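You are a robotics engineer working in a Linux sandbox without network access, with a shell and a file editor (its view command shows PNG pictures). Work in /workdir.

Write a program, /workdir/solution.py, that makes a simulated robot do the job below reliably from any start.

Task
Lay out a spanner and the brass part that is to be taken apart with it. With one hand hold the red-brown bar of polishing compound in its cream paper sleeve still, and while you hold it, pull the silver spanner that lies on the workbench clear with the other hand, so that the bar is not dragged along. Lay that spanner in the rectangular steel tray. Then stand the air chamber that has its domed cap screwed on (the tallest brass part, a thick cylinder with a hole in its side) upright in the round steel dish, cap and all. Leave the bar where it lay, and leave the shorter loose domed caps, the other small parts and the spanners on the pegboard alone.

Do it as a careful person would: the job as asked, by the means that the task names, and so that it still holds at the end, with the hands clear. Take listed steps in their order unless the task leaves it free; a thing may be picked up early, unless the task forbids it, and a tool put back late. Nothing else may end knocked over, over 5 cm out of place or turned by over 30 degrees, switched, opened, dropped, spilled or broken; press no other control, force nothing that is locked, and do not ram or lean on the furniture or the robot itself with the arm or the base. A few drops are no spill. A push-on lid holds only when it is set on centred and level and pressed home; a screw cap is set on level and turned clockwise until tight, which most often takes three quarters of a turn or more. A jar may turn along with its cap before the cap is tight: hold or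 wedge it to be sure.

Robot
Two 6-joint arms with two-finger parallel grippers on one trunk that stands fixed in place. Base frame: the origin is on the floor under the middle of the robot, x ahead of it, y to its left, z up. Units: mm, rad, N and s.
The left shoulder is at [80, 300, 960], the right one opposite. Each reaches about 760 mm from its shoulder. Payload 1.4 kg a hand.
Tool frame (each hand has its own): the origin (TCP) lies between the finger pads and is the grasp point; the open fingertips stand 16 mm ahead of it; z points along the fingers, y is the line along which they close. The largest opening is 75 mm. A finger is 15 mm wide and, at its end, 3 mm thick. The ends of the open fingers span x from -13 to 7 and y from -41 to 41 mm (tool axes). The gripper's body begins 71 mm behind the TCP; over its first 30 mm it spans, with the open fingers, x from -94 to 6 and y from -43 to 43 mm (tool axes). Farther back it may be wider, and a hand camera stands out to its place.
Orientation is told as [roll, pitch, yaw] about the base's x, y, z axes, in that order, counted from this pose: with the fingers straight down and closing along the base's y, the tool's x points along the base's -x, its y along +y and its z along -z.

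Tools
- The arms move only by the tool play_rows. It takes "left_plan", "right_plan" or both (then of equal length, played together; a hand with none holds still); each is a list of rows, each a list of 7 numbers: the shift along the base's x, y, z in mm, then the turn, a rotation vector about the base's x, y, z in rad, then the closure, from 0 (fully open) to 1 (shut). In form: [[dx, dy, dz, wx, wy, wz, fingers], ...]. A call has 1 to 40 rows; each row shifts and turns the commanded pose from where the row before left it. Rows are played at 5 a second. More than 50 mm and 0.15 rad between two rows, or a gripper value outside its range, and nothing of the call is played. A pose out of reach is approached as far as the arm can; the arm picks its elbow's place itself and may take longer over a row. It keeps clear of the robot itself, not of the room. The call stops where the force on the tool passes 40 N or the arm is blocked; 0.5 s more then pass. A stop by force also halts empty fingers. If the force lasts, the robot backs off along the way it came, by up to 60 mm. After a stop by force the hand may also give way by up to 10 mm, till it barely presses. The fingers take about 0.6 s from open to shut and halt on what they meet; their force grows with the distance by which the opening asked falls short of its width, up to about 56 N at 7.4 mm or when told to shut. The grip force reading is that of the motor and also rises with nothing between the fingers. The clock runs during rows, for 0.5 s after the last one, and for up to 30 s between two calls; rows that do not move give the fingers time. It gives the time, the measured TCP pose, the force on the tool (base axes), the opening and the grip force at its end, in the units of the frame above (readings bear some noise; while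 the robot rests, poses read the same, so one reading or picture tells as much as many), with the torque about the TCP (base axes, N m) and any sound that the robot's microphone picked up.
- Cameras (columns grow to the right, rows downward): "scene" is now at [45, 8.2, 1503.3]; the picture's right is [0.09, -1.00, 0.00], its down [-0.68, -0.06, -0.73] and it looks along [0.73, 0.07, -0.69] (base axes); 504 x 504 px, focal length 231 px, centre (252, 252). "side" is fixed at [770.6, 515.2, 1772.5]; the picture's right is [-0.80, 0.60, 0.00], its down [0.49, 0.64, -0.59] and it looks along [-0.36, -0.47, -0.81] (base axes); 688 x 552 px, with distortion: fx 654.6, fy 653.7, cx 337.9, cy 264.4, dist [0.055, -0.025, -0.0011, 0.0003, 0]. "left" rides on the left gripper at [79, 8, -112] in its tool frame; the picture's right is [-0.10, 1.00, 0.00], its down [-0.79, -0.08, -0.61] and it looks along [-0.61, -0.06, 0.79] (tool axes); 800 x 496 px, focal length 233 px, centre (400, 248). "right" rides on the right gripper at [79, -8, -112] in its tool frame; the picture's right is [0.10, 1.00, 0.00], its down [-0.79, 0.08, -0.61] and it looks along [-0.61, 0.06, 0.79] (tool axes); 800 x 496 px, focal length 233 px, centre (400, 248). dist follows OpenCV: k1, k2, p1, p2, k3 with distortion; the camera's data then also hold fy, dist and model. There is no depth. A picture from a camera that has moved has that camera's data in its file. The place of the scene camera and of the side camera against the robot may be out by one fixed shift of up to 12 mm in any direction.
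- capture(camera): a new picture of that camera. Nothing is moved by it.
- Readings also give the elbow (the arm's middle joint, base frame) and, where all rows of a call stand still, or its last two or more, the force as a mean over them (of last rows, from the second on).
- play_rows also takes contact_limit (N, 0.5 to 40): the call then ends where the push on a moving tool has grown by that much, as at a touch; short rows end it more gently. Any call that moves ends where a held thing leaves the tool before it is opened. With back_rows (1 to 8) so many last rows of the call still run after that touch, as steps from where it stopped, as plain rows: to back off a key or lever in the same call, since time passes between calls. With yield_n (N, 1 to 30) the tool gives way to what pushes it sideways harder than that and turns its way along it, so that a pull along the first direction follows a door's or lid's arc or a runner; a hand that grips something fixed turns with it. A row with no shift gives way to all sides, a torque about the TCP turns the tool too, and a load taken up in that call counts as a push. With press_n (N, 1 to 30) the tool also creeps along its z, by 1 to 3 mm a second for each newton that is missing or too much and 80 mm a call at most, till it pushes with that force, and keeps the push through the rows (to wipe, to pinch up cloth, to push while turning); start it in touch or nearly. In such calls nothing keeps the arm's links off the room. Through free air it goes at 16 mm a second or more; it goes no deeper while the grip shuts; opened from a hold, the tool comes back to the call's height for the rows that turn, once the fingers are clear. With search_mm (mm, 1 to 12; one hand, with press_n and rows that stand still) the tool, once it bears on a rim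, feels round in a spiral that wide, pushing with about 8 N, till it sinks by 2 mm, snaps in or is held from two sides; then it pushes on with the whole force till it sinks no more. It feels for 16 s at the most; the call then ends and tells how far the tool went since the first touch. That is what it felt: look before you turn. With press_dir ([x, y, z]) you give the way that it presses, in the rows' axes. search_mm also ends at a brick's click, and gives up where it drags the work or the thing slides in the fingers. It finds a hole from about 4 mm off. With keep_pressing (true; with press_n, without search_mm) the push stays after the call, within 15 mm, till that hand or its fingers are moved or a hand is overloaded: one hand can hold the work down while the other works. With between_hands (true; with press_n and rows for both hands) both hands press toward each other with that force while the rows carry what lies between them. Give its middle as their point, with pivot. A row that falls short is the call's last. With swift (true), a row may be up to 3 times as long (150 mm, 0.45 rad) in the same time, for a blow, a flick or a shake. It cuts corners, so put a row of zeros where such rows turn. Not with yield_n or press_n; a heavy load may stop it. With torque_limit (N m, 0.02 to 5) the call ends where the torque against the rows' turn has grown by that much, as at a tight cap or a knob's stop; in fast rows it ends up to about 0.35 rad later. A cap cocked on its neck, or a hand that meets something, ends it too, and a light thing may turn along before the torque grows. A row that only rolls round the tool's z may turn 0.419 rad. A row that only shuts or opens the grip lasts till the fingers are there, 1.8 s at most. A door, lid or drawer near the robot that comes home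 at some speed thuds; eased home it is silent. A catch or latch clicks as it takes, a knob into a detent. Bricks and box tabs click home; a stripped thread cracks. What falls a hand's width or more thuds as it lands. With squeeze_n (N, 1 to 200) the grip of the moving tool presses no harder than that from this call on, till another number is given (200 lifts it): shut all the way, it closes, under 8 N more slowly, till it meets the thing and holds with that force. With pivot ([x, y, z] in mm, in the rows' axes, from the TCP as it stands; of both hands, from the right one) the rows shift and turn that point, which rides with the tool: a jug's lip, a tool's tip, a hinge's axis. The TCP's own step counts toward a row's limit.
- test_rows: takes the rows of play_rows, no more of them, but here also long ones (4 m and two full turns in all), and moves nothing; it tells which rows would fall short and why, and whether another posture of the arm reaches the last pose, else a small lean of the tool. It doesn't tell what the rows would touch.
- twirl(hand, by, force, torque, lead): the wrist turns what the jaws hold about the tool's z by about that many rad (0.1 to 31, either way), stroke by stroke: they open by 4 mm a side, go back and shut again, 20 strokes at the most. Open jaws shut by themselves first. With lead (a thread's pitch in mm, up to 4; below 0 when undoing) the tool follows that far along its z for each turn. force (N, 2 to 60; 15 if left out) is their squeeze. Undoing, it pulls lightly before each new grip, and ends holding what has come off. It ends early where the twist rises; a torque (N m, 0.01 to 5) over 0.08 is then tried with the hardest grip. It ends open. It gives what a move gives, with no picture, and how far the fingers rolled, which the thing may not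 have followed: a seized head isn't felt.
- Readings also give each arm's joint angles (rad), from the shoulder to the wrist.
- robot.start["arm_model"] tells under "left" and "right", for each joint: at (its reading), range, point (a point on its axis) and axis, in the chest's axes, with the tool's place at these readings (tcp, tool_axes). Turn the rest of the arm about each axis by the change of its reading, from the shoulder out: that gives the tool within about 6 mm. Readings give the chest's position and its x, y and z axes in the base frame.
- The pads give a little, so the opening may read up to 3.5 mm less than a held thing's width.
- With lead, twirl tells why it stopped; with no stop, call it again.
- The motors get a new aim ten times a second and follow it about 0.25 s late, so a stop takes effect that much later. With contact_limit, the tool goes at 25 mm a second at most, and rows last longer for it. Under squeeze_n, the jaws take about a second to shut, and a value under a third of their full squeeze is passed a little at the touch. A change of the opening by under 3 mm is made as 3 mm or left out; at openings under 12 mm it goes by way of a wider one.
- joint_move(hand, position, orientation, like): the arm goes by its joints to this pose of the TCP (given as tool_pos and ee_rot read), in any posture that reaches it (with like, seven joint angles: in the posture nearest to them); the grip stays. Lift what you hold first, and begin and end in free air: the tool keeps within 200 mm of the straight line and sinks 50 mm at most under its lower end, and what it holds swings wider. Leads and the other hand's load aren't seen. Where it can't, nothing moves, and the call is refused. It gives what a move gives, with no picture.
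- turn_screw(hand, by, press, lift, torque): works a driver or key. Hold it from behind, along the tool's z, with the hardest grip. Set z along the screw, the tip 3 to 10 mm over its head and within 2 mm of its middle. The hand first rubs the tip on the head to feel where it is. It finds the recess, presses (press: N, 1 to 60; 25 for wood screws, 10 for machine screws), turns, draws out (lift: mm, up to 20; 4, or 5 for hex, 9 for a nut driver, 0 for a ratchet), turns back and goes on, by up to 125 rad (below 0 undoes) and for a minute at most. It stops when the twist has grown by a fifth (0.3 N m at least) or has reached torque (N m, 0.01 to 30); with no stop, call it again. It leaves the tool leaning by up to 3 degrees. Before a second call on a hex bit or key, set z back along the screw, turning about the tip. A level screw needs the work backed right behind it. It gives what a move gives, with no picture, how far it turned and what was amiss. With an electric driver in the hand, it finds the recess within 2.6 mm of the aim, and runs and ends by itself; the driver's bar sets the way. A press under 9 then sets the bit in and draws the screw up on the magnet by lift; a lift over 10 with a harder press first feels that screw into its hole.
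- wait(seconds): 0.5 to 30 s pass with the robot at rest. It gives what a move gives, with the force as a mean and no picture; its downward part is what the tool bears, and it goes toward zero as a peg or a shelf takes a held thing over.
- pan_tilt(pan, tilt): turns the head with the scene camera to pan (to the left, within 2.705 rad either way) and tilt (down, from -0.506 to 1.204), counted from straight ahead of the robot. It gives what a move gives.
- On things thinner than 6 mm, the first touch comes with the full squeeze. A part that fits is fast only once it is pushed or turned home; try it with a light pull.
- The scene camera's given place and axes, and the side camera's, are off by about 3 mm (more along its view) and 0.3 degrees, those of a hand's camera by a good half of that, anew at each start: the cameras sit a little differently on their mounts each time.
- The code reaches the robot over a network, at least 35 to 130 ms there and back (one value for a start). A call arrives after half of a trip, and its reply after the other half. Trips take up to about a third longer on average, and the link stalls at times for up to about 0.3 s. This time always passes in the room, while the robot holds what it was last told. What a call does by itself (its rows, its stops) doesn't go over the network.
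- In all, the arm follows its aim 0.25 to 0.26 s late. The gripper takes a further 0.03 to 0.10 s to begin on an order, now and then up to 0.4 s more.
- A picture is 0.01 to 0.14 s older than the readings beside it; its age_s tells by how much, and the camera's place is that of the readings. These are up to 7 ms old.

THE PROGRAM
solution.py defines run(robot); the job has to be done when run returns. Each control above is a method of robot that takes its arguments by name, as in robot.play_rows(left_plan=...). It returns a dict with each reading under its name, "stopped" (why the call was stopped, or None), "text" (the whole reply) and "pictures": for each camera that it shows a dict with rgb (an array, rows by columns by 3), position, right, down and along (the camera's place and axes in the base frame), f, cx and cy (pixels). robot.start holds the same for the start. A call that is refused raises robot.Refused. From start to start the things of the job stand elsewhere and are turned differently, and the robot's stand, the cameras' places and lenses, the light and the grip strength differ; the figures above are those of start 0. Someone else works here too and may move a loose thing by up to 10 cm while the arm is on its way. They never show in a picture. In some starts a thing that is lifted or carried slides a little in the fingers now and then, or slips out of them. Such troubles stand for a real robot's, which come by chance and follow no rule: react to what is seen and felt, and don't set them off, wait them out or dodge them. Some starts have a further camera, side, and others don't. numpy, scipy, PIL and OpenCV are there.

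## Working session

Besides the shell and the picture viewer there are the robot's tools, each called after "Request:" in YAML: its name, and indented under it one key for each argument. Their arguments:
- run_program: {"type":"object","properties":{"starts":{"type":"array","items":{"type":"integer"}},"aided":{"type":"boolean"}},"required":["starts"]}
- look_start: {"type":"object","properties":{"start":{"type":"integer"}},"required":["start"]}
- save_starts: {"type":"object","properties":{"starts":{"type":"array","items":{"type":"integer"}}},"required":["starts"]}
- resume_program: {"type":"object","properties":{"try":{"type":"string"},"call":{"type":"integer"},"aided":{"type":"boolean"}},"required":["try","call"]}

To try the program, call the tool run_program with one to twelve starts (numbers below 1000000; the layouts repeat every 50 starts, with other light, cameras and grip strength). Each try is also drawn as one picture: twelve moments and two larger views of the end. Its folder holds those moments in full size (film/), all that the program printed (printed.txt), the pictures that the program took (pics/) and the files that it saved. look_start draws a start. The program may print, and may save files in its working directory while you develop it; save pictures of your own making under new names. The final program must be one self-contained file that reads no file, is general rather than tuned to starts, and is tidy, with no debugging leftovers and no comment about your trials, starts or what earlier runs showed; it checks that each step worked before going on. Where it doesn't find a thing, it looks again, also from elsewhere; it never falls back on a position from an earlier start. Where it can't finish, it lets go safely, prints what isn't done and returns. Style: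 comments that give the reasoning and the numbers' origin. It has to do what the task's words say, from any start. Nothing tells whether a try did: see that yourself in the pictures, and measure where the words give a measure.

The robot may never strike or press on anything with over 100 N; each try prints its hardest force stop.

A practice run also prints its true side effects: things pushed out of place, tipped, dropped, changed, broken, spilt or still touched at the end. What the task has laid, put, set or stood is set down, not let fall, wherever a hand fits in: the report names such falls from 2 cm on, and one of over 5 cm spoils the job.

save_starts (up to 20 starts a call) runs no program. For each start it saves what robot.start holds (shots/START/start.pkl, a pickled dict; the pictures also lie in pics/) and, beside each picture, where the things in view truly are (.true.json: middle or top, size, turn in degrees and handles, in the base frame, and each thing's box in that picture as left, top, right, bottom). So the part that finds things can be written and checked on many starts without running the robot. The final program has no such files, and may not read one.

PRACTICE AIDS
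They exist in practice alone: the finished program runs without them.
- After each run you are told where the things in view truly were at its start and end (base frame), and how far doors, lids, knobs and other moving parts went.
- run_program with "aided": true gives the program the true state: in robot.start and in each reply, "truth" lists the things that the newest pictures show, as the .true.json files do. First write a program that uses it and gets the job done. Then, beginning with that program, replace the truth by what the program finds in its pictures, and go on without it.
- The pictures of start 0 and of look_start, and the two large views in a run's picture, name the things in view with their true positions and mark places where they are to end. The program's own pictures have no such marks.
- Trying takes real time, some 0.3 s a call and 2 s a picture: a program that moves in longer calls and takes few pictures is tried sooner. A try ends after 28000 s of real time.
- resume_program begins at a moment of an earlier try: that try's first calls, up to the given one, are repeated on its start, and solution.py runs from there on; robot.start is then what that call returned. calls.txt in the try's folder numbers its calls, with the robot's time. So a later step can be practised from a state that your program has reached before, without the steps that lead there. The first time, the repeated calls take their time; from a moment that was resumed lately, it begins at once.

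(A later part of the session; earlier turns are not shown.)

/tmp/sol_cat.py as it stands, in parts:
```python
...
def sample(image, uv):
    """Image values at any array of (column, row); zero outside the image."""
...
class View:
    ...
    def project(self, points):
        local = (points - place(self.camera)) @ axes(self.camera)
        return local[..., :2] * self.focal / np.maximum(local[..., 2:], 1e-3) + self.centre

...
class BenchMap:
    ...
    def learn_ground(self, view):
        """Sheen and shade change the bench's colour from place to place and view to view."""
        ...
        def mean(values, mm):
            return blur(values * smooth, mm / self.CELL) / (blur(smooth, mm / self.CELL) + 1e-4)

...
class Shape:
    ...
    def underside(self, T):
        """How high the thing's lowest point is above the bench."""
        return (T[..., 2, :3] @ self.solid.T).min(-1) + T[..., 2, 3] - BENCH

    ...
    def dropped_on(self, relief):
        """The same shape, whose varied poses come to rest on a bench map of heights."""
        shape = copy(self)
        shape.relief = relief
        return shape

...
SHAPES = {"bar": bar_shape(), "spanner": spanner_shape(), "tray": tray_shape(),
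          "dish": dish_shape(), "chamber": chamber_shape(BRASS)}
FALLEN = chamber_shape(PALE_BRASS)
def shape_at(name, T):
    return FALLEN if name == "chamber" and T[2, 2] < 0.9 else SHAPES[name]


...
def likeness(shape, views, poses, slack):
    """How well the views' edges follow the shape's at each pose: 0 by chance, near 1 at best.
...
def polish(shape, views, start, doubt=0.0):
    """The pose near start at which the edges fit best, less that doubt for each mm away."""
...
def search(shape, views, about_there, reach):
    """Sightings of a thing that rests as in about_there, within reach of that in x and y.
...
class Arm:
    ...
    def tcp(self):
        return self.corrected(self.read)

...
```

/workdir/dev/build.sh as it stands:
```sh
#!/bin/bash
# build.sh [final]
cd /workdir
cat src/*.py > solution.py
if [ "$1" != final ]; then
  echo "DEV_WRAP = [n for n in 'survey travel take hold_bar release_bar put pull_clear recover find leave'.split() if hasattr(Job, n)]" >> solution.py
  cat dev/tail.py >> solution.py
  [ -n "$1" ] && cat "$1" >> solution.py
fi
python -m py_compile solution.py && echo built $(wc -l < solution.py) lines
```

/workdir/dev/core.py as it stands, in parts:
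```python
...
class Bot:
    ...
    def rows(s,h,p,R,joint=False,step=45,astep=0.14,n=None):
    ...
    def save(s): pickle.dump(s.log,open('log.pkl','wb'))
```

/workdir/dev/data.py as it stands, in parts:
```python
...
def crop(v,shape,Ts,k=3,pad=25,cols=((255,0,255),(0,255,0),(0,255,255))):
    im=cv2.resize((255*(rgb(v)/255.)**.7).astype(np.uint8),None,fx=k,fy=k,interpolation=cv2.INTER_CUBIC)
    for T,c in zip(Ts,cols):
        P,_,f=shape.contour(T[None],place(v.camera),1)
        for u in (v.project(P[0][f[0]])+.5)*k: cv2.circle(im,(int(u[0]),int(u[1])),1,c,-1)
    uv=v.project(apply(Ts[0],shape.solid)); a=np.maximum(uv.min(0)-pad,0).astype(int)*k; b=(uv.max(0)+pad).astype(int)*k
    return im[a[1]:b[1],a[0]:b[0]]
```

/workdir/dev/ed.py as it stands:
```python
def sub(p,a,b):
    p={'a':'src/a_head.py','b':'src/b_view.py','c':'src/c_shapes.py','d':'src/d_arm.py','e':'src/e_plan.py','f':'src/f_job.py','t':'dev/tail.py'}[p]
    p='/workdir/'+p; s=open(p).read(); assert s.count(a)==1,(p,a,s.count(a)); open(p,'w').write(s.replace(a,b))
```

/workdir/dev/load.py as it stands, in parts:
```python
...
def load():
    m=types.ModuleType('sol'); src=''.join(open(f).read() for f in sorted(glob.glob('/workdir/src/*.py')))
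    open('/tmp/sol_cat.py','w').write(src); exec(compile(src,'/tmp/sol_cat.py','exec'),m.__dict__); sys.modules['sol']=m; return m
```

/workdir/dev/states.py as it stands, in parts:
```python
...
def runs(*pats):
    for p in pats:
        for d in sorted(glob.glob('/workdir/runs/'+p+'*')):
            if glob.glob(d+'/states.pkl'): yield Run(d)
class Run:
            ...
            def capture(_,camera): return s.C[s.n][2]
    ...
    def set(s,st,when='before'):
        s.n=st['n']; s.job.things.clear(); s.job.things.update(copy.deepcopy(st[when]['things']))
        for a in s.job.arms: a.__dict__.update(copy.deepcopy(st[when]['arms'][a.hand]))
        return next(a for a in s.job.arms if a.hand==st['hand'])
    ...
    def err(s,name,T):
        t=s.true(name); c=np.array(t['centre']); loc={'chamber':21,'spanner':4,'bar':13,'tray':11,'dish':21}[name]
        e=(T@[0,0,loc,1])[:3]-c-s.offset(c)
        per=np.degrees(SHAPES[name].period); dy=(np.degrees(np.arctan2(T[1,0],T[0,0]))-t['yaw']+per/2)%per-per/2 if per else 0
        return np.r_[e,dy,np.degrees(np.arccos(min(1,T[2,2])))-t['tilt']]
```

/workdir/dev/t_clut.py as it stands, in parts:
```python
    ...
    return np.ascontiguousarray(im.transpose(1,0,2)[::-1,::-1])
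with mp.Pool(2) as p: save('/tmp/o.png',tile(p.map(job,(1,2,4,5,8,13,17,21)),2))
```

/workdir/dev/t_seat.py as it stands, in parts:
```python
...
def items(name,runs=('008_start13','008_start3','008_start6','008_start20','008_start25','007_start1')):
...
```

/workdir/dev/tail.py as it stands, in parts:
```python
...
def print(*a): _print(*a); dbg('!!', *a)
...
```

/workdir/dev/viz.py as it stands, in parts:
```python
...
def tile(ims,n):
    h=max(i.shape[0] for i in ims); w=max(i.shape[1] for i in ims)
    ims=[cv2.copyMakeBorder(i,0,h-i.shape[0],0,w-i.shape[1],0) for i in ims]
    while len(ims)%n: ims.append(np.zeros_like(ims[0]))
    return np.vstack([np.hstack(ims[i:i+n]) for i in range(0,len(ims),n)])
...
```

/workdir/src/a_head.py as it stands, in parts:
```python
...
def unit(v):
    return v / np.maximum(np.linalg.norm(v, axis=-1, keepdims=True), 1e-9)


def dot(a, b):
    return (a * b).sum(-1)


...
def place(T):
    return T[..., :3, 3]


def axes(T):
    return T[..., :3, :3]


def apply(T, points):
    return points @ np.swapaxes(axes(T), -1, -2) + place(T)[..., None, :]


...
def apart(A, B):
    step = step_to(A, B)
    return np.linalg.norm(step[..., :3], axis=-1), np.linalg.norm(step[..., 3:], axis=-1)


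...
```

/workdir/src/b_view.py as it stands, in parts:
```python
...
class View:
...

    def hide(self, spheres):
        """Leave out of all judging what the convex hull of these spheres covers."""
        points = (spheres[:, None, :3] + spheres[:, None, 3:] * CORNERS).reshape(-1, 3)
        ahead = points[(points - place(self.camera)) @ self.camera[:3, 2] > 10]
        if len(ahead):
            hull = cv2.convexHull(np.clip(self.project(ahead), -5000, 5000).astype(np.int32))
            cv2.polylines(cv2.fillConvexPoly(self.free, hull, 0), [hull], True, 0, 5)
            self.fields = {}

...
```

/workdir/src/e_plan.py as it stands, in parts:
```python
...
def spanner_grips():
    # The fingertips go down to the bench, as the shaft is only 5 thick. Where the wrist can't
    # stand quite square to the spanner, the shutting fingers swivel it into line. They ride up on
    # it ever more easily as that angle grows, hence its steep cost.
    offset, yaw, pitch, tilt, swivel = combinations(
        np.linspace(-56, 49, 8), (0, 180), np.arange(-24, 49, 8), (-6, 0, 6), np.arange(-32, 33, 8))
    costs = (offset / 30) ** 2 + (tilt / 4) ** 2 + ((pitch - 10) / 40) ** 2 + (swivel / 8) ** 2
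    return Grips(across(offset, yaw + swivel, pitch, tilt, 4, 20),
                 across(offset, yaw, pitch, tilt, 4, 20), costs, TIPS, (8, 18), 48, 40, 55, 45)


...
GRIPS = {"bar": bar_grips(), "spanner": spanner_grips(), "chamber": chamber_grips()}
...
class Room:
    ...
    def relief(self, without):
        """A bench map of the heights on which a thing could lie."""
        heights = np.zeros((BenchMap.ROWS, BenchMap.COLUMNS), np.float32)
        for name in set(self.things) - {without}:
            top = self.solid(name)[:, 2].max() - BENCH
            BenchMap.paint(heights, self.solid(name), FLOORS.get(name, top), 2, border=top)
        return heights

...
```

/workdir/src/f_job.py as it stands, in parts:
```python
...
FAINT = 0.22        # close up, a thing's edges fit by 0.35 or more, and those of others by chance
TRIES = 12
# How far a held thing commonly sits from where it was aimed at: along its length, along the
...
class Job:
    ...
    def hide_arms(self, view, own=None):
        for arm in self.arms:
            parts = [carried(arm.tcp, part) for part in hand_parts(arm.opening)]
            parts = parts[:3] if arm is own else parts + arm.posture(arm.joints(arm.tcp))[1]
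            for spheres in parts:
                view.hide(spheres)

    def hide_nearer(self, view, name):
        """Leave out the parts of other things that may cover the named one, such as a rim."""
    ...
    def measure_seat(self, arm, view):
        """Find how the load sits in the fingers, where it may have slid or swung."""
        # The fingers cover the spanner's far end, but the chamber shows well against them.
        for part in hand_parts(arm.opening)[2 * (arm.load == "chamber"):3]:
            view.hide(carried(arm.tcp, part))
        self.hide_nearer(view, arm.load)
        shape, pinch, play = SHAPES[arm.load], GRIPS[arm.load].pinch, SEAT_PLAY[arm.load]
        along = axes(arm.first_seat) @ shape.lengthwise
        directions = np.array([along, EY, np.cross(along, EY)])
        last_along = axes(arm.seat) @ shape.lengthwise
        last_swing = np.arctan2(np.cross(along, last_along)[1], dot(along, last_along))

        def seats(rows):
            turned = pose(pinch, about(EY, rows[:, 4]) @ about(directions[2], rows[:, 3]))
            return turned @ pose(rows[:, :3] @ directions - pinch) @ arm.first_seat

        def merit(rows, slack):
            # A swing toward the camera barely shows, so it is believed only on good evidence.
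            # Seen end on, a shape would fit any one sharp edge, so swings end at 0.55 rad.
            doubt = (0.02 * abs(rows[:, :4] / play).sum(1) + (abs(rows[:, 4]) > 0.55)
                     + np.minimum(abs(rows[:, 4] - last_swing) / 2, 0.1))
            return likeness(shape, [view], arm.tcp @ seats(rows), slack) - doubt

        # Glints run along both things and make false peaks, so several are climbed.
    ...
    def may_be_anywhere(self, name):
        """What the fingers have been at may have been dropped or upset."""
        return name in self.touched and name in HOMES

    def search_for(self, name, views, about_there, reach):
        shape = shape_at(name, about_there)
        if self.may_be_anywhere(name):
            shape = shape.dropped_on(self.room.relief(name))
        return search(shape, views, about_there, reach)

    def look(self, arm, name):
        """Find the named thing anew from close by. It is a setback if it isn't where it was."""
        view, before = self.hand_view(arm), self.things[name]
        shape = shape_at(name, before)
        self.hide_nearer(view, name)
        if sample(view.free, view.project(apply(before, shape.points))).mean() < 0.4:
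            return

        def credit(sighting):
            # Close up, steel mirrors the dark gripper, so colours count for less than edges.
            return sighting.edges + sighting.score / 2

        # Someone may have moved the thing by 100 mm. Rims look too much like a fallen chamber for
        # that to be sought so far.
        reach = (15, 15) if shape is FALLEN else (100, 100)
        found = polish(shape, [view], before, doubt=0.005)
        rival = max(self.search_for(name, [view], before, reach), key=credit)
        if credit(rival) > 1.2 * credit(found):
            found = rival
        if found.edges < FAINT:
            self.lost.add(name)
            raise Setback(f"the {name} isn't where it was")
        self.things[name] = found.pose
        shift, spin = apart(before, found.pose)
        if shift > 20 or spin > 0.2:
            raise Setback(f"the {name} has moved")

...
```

```bash
cd /workdir/dev && export OMP_NUM_THREADS=1 OPENBLAS_NUM_THREADS=1; cat /tmp/r1.txt | tail -9; cat load.py; cat > t_seat3.py <<'EOF'
# seat measurement over all recorded held views, chained; prints the bad ones
from states import *
import sys
np.set_printoptions(precision=0,suppress=True,formatter={'float':lambda x:'%4.0f'%x})
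E={}
for R in runs(*sys.argv[1:]):
    last={}
    for st in R.S:
        arm=R.set(st,'before')
        if not arm.load: continue
        first=arm.first_seat; k=first.tobytes()
        v=R.job.capture(arm.hand); v.camera=arm.tcp@np.linalg.inv(arm.read)@v.camera
        arm.seat=prev=last.get(k,first); R.job.measure_seat(arm,v); last[k]=seat=arm.seat
        S=SHAPES[arm.load]; sc=likeness(S,[v],np.array([arm.tcp@seat,arm.tcp@prev]),.3)
        vis=sample(v.free,v.project(apply(arm.tcp@prev,S.points))).mean()
        eye=place(np.linalg.inv(arm.tcp)@v.camera); ang=np.degrees(np.arccos(abs(dot(unit(eye-GRIPS[arm.load].pinch),axes(seat)@S.lengthwise))))
        arm=R.set(st,'after'); e=R.err(arm.load,arm.tcp@seat)
        E.setdefault(arm.load,[]).append(np.r_[np.hypot(*e[:2]),abs(e[2:]),sc[0],vis])
        if np.hypot(*e[:2])>9 or abs(e[3:]).max()>5 or vis<.35: print(R.tag,st['n'],arm.load[:2],e,'sc %.2f prev %.2f vis %.2f ang %.0f'%(*sc,vis,ang))
np.set_printoptions(precision=2,formatter={})
for n,e in E.items(): print(n,len(e),np.sqrt((np.array(e)**2).mean(0)),np.percentile(np.array(e)[:,-1],[0,5,25,50,100]))
EOF
sed -i 's/if glob.glob(d+.\/states.pkl.): yield/if glob.glob(d+"\/states.pkl") and glob.glob(d+"\/calls.pkl"): yield/' states.py
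(python t_seat3.py 012 013 014 016 017 020 021_start169 021_start170 > /tmp/s1.txt 2>&1 &); python t_seat3.py 021_start171 021_start172 021_start174 021_start175 022 023 026 > /tmp/s2.txt 2>&1; sleep 20; cat /tmp/s1.txt /tmp/s2.txt
```

```text
/workdir/runs/020_start19 20 105 106
/workdir/runs/020_start21 20 107 108
/workdir/runs/020_start53 20 108 109
/workdir/runs/021_start169 16 73 74
/workdir/runs/021_start170 16 77 78
/workdir/runs/021_start171 16 73 74
/workdir/runs/021_start172 20 97 98
/workdir/runs/021_start174 16 70 71
/workdir/runs/021_start175 25 117 118
import glob, sys, types
def load():
    m=types.ModuleType('sol'); src=''.join(open(f).read() for f in sorted(glob.glob('/workdir/src/*.py')))
    open('/tmp/sol_cat.py','w').write(src); exec(compile(src,'/tmp/sol_cat.py','exec'),m.__dict__); sys.modules['sol']=m; return m
012_start12 136 ch [ -12    2    1    0   -1] sc 0.33 prev 0.29 vis 0.56 ang 77
013_start0 57 sp [   5    0    9    1    3] sc 0.35 prev 0.19 vis 0.24 ang 3
013_start17 95 sp [   0    2   -0   -1    0] sc 0.34 prev 0.23 vis 0.32 ang 22
013_start23 83 sp [   0   -2    0   -3    0] sc 0.32 prev 0.23 vis 0.25 ang 18
014_start51 85 sp [   3   -2    1   -1    0] sc 0.33 prev 0.25 vis 0.34 ang 26
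014_start54 104 sp [  -1   -2   -0   -2   -0] sc 0.22 prev 0.19 vis 0.23 ang 34
014_start55 75 sp [   9  -11   -5    1    0] sc 0.29 prev 0.17 vis 0.19 ang 21
014_start57 97 ch [  -8    5    4    0    1] sc 0.44 prev 0.39 vis 0.62 ang 77
014_start61 74 sp [  -2    1    2   -0    1] sc 0.00 prev 0.00 vis 0.00 ang 15
016_start52 56 sp [   3   -3    0   -2   -0] sc 0.33 prev 0.20 vis 0.30 ang 32
spanner 73 [3.6  2.12 1.05 0.87 0.5  0.54] [0.   0.25 0.51 0.56 0.66]
chamber 70 [3.84 2.36 0.   0.99 0.44 0.84] [0.56 0.62 0.79 0.82 1.  ]
021_start171 53 ch [  -5   -3    8    0  -21] sc 0.40 prev 0.24 vis 1.00 ang 57
021_start175 60 ch [  -2    9    5    0   -1] sc 0.48 prev 0.32 vis 1.00 ang 14
022_start22 89 sp [   2   -1    1    0    1] sc -0.02 prev -0.02 vis 0.17 ang 11
022_start25 61 sp [  -0   -3    2   -0    2] sc 0.14 prev 0.14 vis 0.26 ang 19
022_start26 65 sp [   4   20   -3    1    0] sc 0.48 prev 0.38 vis 0.42 ang 17
023_start200 64 sp [  -2   -6    3    1   -0] sc 0.26 prev 0.12 vis 0.24 ang 10
023_start202 57 sp [  -2    0    4   -1    1] sc 0.29 prev 0.22 vis 0.31 ang 25
023_start212 108 sp [   0   -0    2   -1   -0] sc 0.25 prev 0.18 vis 0.26 ang 16
023_start217 45 sp [   4  -11   -7    0    1] sc 0.59 prev 0.43 vis 0.68 ang 24
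023_start217 49 sp [  -1  -10   -5   -0    1] sc 0.52 prev 0.47 vis 0.66 ang 26
026_start210 91 sp [   7    1   -2    1   11] sc 0.35 prev 0.16 vis 0.31 ang 4
026_start210 112 sp [  19   41    2   -1    2] sc 0.41 prev 0.09 vis 0.38 ang 20
026_start210 118 sp [  12   22   -2    1   -3] sc 0.38 prev 0.20 vis 0.58 ang 17
026_start210 119 sp [  12   22   -2    1   -3] sc 0.37 prev 0.38 vis 0.62 ang 17
026_start210 121 sp [  35    3   -4    2   -8] sc 0.37 prev 0.22 vis 0.69 ang 14
026_start210 126 sp [  10    0   -1    0   10] sc 0.40 prev 0.26 vis 0.67 ang 4
026_start210 131 sp [   7   -0    1    0   11] sc 0.35 prev 0.32 vis 0.54 ang 5
026_start210 132 sp [   6   -0    1    0   11] sc 0.35 prev 0.34 vis 0.54 ang 5
026_start210 139 sp [   8   -1    1    0   10] sc 0.33 prev 0.31 vis 0.55 ang 5
026_start210 140 sp [ -26   -4   11    0   11] sc 0.38 prev 0.33 vis 0.52 ang 5
026_start210 143 sp [   7   -0    0   -0   11] sc 0.33 prev 0.37 vis 0.61 ang 5
026_start210 144 sp [ -26   -4   11    0   11] sc 0.38 prev 0.33 vis 0.57 ang 5
026_start210 147 sp [   7   -1    0   -0   11] sc 0.33 prev 0.38 vis 0.61 ang 5
026_start210 148 sp [   8   -1    0   -0   11] sc 0.33 prev 0.32 vis 0.58 ang 5
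026_start223 83 sp [  -0   -1    2   -0   -1] sc 0.33 prev 0.27 vis 0.34 ang 31
026_start250 165 sp [   1    3   -1   -0   -0] sc 0.17 prev 0.17 vis 0.20 ang 17
026_start260 100 sp [   7    2    1   -0    1] sc 0.00 prev 0.00 vis 0.00 ang 9
chamber 81 [3.64 2.3  0.   2.65 0.43 0.86] [0.53 0.61 0.81 0.83 1.  ]
spanner 85 [9.79 2.67 0.86 3.96 0.47 0.57] [0.   0.26 0.53 0.58 0.75]
```

```bash
cd /workdir/dev && export OMP_NUM_THREADS=1 OPENBLAS_NUM_THREADS=1; cat > e_tmp.py <<'EOF'
from states import *
ims=[]
for pat,ns in (('026_start210',(103,118,121)),('022_start26',(65,)),('023_start217',(45,)),('014_start55',(75,))):
  for R in runs(pat):
    for st in R.S:
        if st['n'] in ns:
            arm=R.set(st,'after'); v=R.job.capture(arm.hand); v.camera=arm.tcp@np.linalg.inv(arm.read)@v.camera
            im=crop(v,SHAPES['spanner'],[arm.tcp@arm.seat],k=3,pad=30); cv2.putText(im,'%s %d'%(pat[4:],st['n']),(5,20),0,.6,(255,255,0),2); ims.append(im)
save('/tmp/o.png',tile(ims,3))
EOF
python e_tmp.py
```

```text
(no output)
```

View /tmp/o.png

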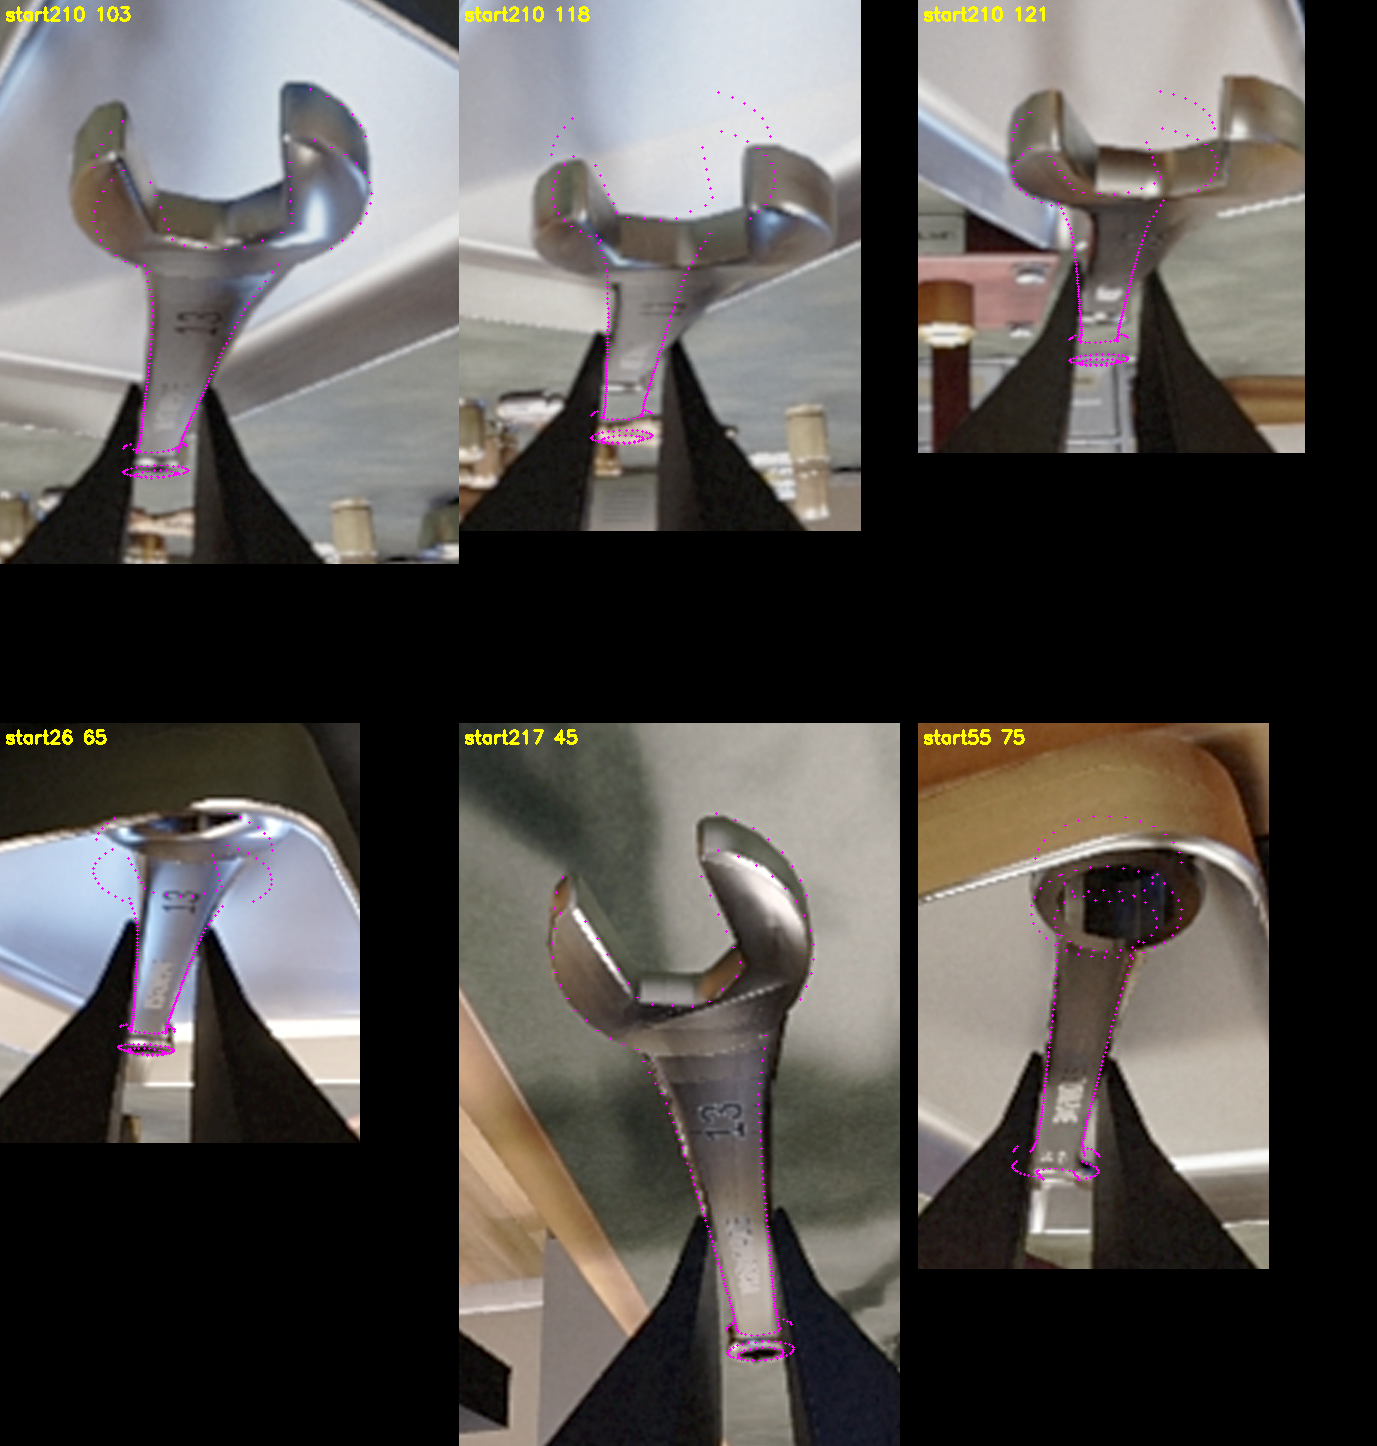

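```bash
cd /workdir/dev && export OMP_NUM_THREADS=1 OPENBLAS_NUM_THREADS=1; cp -r ../src /tmp/src_w9; cat > t_look4.py <<'EOF'
# rivals in each recorded look, with and without relief
from states import *
import sys
for R in runs(*sys.argv[1:]):
    for st in R.S:
        name=st['name']
        if name not in ('spanner','chamber'): continue
        arm=R.set(st,'after'); R.job.things.update(st['before']['things']); before=R.job.things[name]
        v=R.job.capture(arm.hand); v.camera=arm.tcp@np.linalg.inv(arm.read)@v.camera; R.job.hide_arms(v,arm); R.job.bench.learn_ground(v); R.job.hide_nearer(v,name)
        S=shape_at(name,before); cr=lambda s:s.edges+s.score/2
        if S is FALLEN or sample(v.free,v.project(apply(before,S.points))).mean()<.4: continue
        f=polish(S,[v],before,doubt=.005); out=[]
        for sh in (S,S.dropped_on(R.job.room.relief(name))):
            far=[s for s in search(sh,[v],before,(100,100)) if apart(s.pose,before)[0]>20]
            out.append(max(map(cr,far),default=0)/cr(f))
        if max(out)>.85: print(R.tag,st['n'],name,'under %.0f found %.2f %.2f rivals %.2f %.2f'%(S.underside(before),f.edges,f.score,*out),flush=True)
EOF
(python t_look4.py 020 021 022 > /tmp/s1.txt 2>&1 &); python t_look4.py 023 026; sleep 30; cat /tmp/s1.txt
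```

```text
023_start212 36 spanner under 0 found 0.44 0.35 rivals 0.89 0.84
023_start217 30 spanner under 0 found 0.38 0.16 rivals 0.91 0.87
023_start217 104 spanner under 4 found 0.35 0.23 rivals 0.78 0.94
026_start210 61 spanner under 0 found 0.37 0.37 rivals 0.73 0.98
026_start250 58 spanner under 0 found 0.39 0.25 rivals 0.99 1.68
026_start250 72 spanner under 0 found 0.44 0.28 rivals 1.04 1.41
026_start250 82 spanner under 0 found 0.47 0.32 rivals 0.79 0.85
026_start250 86 spanner under 0 found 0.41 0.23 rivals 0.94 1.33
026_start250 96 spanner under 0 found 0.47 0.36 rivals 0.68 0.89
026_start250 99 spanner under 0 found 0.42 0.27 rivals 0.98 1.50
026_start250 135 spanner under 0 found 0.42 0.36 rivals 0.53 1.03
022_start25 31 spanner under 0 found 0.44 0.21 rivals 0.88 1.11
022_start25 66 spanner under 4 found 0.45 0.41 rivals 0.91 0.97
022_start25 101 chamber under 0 found 0.28 0.11 rivals 0.87 0.87
022_start26 70 spanner under 4 found 0.26 0.12 rivals 2.37 1.41
022_start27 26 spanner under 0 found 0.45 0.33 rivals 0.66 0.93
```

```bash
cd /workdir/dev && export OMP_NUM_THREADS=1 OPENBLAS_NUM_THREADS=1; cat > e_tmp.py <<'EOF'
from ed import sub
sub('f', """    def search_for(self, name, views, about_there, reach):
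        shape = shape_at(name, about_there)
        if self.may_be_anywhere(name):
""", """    def search_for(self, name, views, about_there, reach, off_bench=True):
        shape = shape_at(name, about_there)
        if off_bench and self.may_be_anywhere(name):
""")
sub('f', """        if sample(view.free, view.project(apply(before, shape.points))).mean() < 0.4:
            return
""", """        if view.share_shown(apply(before, shape.points)) < 0.4:
            return
""")
sub('f', """        # Someone may have moved the thing by 100 mm. Rims look too much like a fallen chamber for
        # that to be sought so far.
        reach = (15, 15) if shape is FALLEN else (100, 100)
        found = polish(shape, [view], before, doubt=0.005)
        rival = max(self.search_for(name, [view], before, reach), key=credit)
""", """        # Someone may have moved the thing by 100 mm, though not from the bench onto a rim. Rims
        # look too much like a fallen chamber for that to be sought so far.
        reach = (15, 15) if shape is FALLEN else (100, 100)
        rivals = self.search_for(name, [view], before, reach, shape.underside(before) > 2)
        found, rival = polish(shape, [view], before, doubt=0.005), max(rivals, key=credit)
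""")
sub('b', """    def hide(self, spheres):""", """    def share_shown(self, points):
        return sample(self.free, self.project(points)).mean()

    def hide(self, spheres):""")
sub('f', """        along = axes(arm.first_seat) @ shape.lengthwise
        directions""", """        if view.share_shown(apply(arm.tcp @ arm.seat, shape.points)) < 0.45:
            return
        along = axes(arm.first_seat) @ shape.lengthwise
        sight = unit(pinch - place(np.linalg.inv(arm.tcp) @ view.camera))
        directions""")
sub('f', """            # Seen end on, a shape would fit any one sharp edge, so swings end at 0.55 rad.
            doubt = (0.02 * abs(rows[:, :4] / play).sum(1) + (abs(rows[:, 4]) > 0.55)
                     + np.minimum(abs(rows[:, 4] - last_swing) / 2, 0.1))
            return likeness(shape, [view], arm.tcp @ seats(rows), slack) - doubt
""", """            # Seen end on, a shape would fit any one sharp edge, so that is ruled out.
            tries = seats(rows)
            end_on = abs(axes(tries) @ shape.lengthwise @ sight) > np.cos(0.13)
            doubt = (0.02 * abs(rows[:, :4] / play).sum(1) + (abs(rows[:, 4]) > 0.55) + end_on
                     + np.minimum(abs(rows[:, 4] - last_swing) / 2, 0.1))
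            return likeness(shape, [view], arm.tcp @ tries, slack) - doubt
""")
sub('e', """    # it ever more easily as that angle grows, hence its steep cost.
""", """    # it ever more easily as that angle grows, hence its steep cost. Beyond a pitch of 40 degrees
    # the camera looks too flatly along the spanner to tell well how it sits.
""")
sub('e', """    costs = (offset / 30) ** 2 + (tilt / 4) ** 2 + ((pitch - 10) / 40) ** 2 + (swivel / 8) ** 2
""", """    costs = ((offset / 30) ** 2 + (tilt / 4) ** 2 + (swivel / 8) ** 2
             + ((pitch - 10) / 40) ** 2 + 2 * (pitch > 40))
""")
sub('f', "TRIES = 12", "TRIES = 20")
EOF
python e_tmp.py; (python t_seat3.py 012 013 014 016 017 020 021_start169 021_start170 > /tmp/s1.txt 2>&1 &); python t_seat3.py 021_start171 021_start172 021_start174 021_start175 022 023 026 > /tmp/s2.txt 2>&1; sleep 10; cat /tmp/s1.txt /tmp/s2.txt; cat t_plan.py
```

```text
012_start12 136 ch [ -12    2    1    0   -1] sc 0.33 prev 0.29 vis 0.56 ang 77
013_start0 57 sp [   4    1    3    0   -2] sc 0.20 prev 0.20 vis 0.24 ang 9
013_start17 95 sp [   2    1    1   -2   -0] sc 0.23 prev 0.23 vis 0.32 ang 24
013_start23 83 sp [   2   -4    1   -0   -0] sc 0.23 prev 0.23 vis 0.25 ang 18
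014_start51 85 sp [   2   -3    2   -1   -0] sc 0.25 prev 0.25 vis 0.34 ang 26
014_start54 104 sp [  -0   -0   -2   -2   -0] sc 0.19 prev 0.19 vis 0.23 ang 34
014_start55 75 sp [  -1   -7   -2    1   -0] sc 0.17 prev 0.17 vis 0.19 ang 22
014_start57 97 ch [  -8    5    4    0    1] sc 0.44 prev 0.39 vis 0.62 ang 77
014_start61 74 sp [   3    2    2   -0    3] sc 0.00 prev 0.00 vis 0.00 ang 18
016_start52 56 sp [   2   -2   -1   -1   -0] sc 0.20 prev 0.20 vis 0.30 ang 32
spanner 73 [3.32 1.77 0.98 0.94 0.49 0.54] [0.   0.25 0.51 0.56 0.66]
chamber 70 [3.84 2.44 0.   0.99 0.44 0.84] [0.56 0.62 0.79 0.82 1.  ]
021_start171 53 ch [  -5   -3    8    0  -21] sc 0.40 prev 0.24 vis 1.00 ang 57
021_start175 60 ch [  -2    9    5    0   -1] sc 0.48 prev 0.32 vis 1.00 ang 14
022_start22 89 sp [   2   -1    1    0    1] sc -0.02 prev -0.02 vis 0.17 ang 11
022_start25 61 sp [  -0   -3    2   -0    2] sc 0.14 prev 0.14 vis 0.26 ang 19
023_start200 64 sp [   2   -3    4   -0    0] sc 0.12 prev 0.12 vis 0.24 ang 11
023_start202 57 sp [  -1    1    4   -1    1] sc 0.22 prev 0.22 vis 0.31 ang 25
023_start212 108 sp [   2   -1    1    0    0] sc 0.18 prev 0.18 vis 0.26 ang 17
023_start217 45 sp [   4  -11   -7    0    1] sc 0.59 prev 0.43 vis 0.68 ang 24
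023_start217 49 sp [  -1  -10   -5   -0    1] sc 0.52 prev 0.47 vis 0.66 ang 26
026_start210 91 sp [   8    2    0    0   -3] sc 0.16 prev 0.16 vis 0.31 ang 13
026_start210 118 sp [  17   34   -3    1   -6] sc 0.41 prev 0.16 vis 0.63 ang 14
026_start210 119 sp [  17   34   -3    1   -6] sc 0.41 prev 0.41 vis 0.62 ang 14
026_start210 121 sp [  34    3   -3    2   -8] sc 0.37 prev 0.20 vis 0.69 ang 14
026_start210 126 sp [  10    0   -0   -0   -5] sc 0.35 prev 0.26 vis 0.66 ang 12
026_start210 131 sp [  12    0    4   -2   -4] sc 0.42 prev 0.29 vis 0.69 ang 11
026_start210 132 sp [  12    0    4   -1   -4] sc 0.43 prev 0.43 vis 0.67 ang 11
026_start210 139 sp [  13    0    3   -2   -4] sc 0.41 prev 0.41 vis 0.68 ang 11
026_start210 140 sp [  14    1    3   -2   -4] sc 0.41 prev 0.40 vis 0.67 ang 11
026_start210 143 sp [  13    0    3   -2   -4] sc 0.41 prev 0.41 vis 0.68 ang 11
026_start210 144 sp [  12    0    3   -1   -4] sc 0.41 prev 0.41 vis 0.67 ang 11
026_start210 147 sp [  14    0    3   -2   -4] sc 0.41 prev 0.40 vis 0.68 ang 11
026_start210 148 sp [  14    0    3   -2   -4] sc 0.40 prev 0.40 vis 0.68 ang 11
026_start223 83 sp [   1   -1    0   -0   -0] sc 0.27 prev 0.27 vis 0.34 ang 31
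026_start250 165 sp [   1    3   -1   -0   -0] sc 0.17 prev 0.17 vis 0.20 ang 17
026_start260 100 sp [   7    2    1   -0    1] sc 0.00 prev 0.00 vis 0.00 ang 9
chamber 81 [3.64 2.28 0.   2.65 0.43 0.86] [0.53 0.61 0.81 0.83 1.  ]
spanner 85 [9.08 2.3  0.98 2.26 0.47 0.58] [0.   0.26 0.53 0.6  0.75]
import sys; sys.path.insert(0,'dev')
from data import *
import multiprocessing as mp
class R:
    start={h+k:v for h,s in HANDS.items() for k,v in (('_tool_pos',[190,570*s,1040]),('_ee_rot',[0,-.2,1.13*s]),('_opening',75))}
def truth2(s):
    try: return truth(s)
    except Exception: return truth(0)
def desc(name,i):
    G=GRIPS[name].poses[i]; e=Rotation.from_matrix(axes(G)@DOWN).as_euler('ZXY',degrees=True)
    return 'u%3.0f z%2.0f yaw%4.0f t%3.0f p%3.0f'%((G@[-3,0,12,1])[0]+0.01,G[2,3],e[0],e[1],-e[2])
def mkroom(T):
    arms=[Arm(R,h) for h in HANDS]; room=Room(arms); room.things=T; room.front_edge=T['chamber'][0,3]-190
    return arms,room
def job(s):
    arms,room=mkroom(truth(s)); t=time.time()
    h,hold=room.share_out()
    o=f'{s:2d} '
    if h:
        p=room.other(h); h.read=room.things['bar']@GRIPS['bar'].poses[hold]; h.opening=36; _,kind,pull=room.choose('spanner',[p],h); d=room.bringing(p,kind).min(); d0=room.bringing(p,'spanner').min(); h.note(R.start)
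        o+=h.hand[0]+' bar '+desc('bar',hold)+' | %s '%kind[:4]+desc(kind,pull)+' %.1f (%.1f)'%(d,d0)
    o+=' %.1fs'%(time.time()-t); t=time.time()
    return o
    cs=room.bringing(arms[0],'chamber'); o+=' | ch %.1f '%cs.min()+desc('chamber',cs.argmin())+' %.1fs'%(time.time()-t)
    return o
if __name__=='__main__':
  with mp.Pool(2) as p:
    for o in p.imap(job,range(30)): print(o,flush=True)
```

```bash
cd /workdir && export OMP_NUM_THREADS=1 OPENBLAS_NUM_THREADS=1; python dev/t_plan.py; dev/build.sh dev/x_3.py
```

```text
 0 l bar u-48 z20 yaw  -0 t -6 p 40 | rake u 39 z17 yaw -90 t-10 p 36 5.8 (12.8) 2.6s
 1 l bar u  0 z17 yaw 180 t  0 p 20 | span u  4 z17 yaw  -0 t  0 p 24 0.2 (0.2) 2.4s
 2 l bar u-24 z29 yaw  -0 t 24 p 20 | span u  4 z17 yaw  -0 t  0 p 24 0.2 (0.2) 16.3s
 3 l bar u  0 z26 yaw 180 t-18 p 10 | span u-11 z17 yaw 180 t  0 p 16 0.7 (0.7) 9.7s
 4 l bar u  0 z17 yaw  -0 t  0 p 20 | span u  4 z17 yaw 180 t  0 p 24 0.3 (0.3) 2.7s
 5 l bar u 24 z17 yaw  -0 t  0 p 40 | span u-11 z17 yaw  -0 t  0 p 40 3.3 (3.3) 9.5s
 6 l bar u  0 z17 yaw 180 t  0 p 30 | span u  4 z17 yaw 180 t  0 p 32 0.4 (0.4) 0.7s
 7 l bar u-48 z17 yaw  -0 t  0 p 30 | span u  4 z17 yaw 180 t  0 p 24 0.2 (0.2) 2.3s
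 8 l bar u  0 z22 yaw 180 t 12 p 50 | span u  4 z17 yaw 180 t  0 p 24 0.2 (0.2) 13.4s
 9 l bar u 48 z29 yaw 180 t 24 p-10 | span u  4 z17 yaw 180 t  0 p 40 1.0 (1.0) 3.9s
10 l bar u 24 z21 yaw  -0 t -6 p 20 | rake u 39 z17 yaw 105 t 20 p 36 6.7 (12.8) 4.2s
11 l bar u 48 z20 yaw 180 t -6 p 40 | span u  4 z17 yaw-172 t  0 p 40 2.2 (2.2) 10.6s
12 r bar u-48 z21 yaw  -0 t -6 p 30 | span u-11 z17 yaw  -0 t  0 p 32 7.1 (7.1) 11.8s
13 l bar u  0 z17 yaw  -0 t  0 p 30 | span u  4 z17 yaw  -0 t  0 p 40 0.8 (0.8) 0.5s
14 l bar u  0 z17 yaw  -0 t  0 p 20 | span u  4 z17 yaw 180 t  0 p 16 0.0 (0.0) 2.3s
15 l bar u  0 z17 yaw  -0 t  0 p 10 | span u  4 z17 yaw  -0 t  0 p 24 0.2 (0.2) 2.7s
16 l bar u 48 z28 yaw  -0 t-24 p 40 | span u 19 z17 yaw 180 t  0 p 40 2.5 (2.5) 8.6s
17 r bar u  0 z17 yaw 180 t  0 p 40 | span u  4 z17 yaw 180 t  0 p 24 6.6 (6.6) 17.2s
18 l bar u-24 z17 yaw 180 t  0 p 20 | span u  4 z17 yaw 180 t  0 p 32 0.4 (0.4) 2.8s
19 l bar u 24 z17 yaw 180 t  0 p 20 | span u  4 z17 yaw 180 t  0 p 32 0.4 (0.4) 0.6s
20 l bar u  0 z23 yaw 180 t 12 p 10 | span u  4 z17 yaw  -0 t  0 p 24 0.2 (0.2) 1.0s
21 l bar u  0 z17 yaw 180 t  0 p 10 | span u  4 z17 yaw 180 t  0 p 24 0.2 (0.2) 1.9s
22 l bar u 24 z17 yaw  -0 t  0 p 30 | span u 19 z17 yaw 180 t  0 p 40 2.6 (2.6) 1.1s
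23 l bar u 48 z23 yaw   0 t-12 p 10 | rake u 40 z18 yaw -75 t-10 p 24 5.3 (11.6) 6.6s
24 l bar u  0 z17 yaw 180 t  0 p 20 | span u  4 z17 yaw 180 t  0 p 24 0.2 (0.2) 2.1s
25 l bar u  0 z17 yaw 180 t  0 p 10 | span u  4 z17 yaw  -0 t  0 p 40 1.7 (1.7) 1.5s
26 l bar u-24 z21 yaw   0 t  6 p 20 | span u 19 z17 yaw 180 t  0 p 40 4.2 (4.2) 12.3s
27 l bar u  0 z17 yaw  -0 t  0 p 20 | span u  4 z17 yaw 180 t  0 p 40 1.3 (1.3) 1.6s
28 l bar u  0 z21 yaw 180 t  6 p 20 | span u  4 z17 yaw  -0 t  0 p 24 0.2 (0.2) 1.8s
29 l bar u 24 z17 yaw  -0 t  0 p 30 | span u  4 z17 yaw  -0 t  0 p 40 0.8 (0.8) 0.6s
built 1920 lines
```

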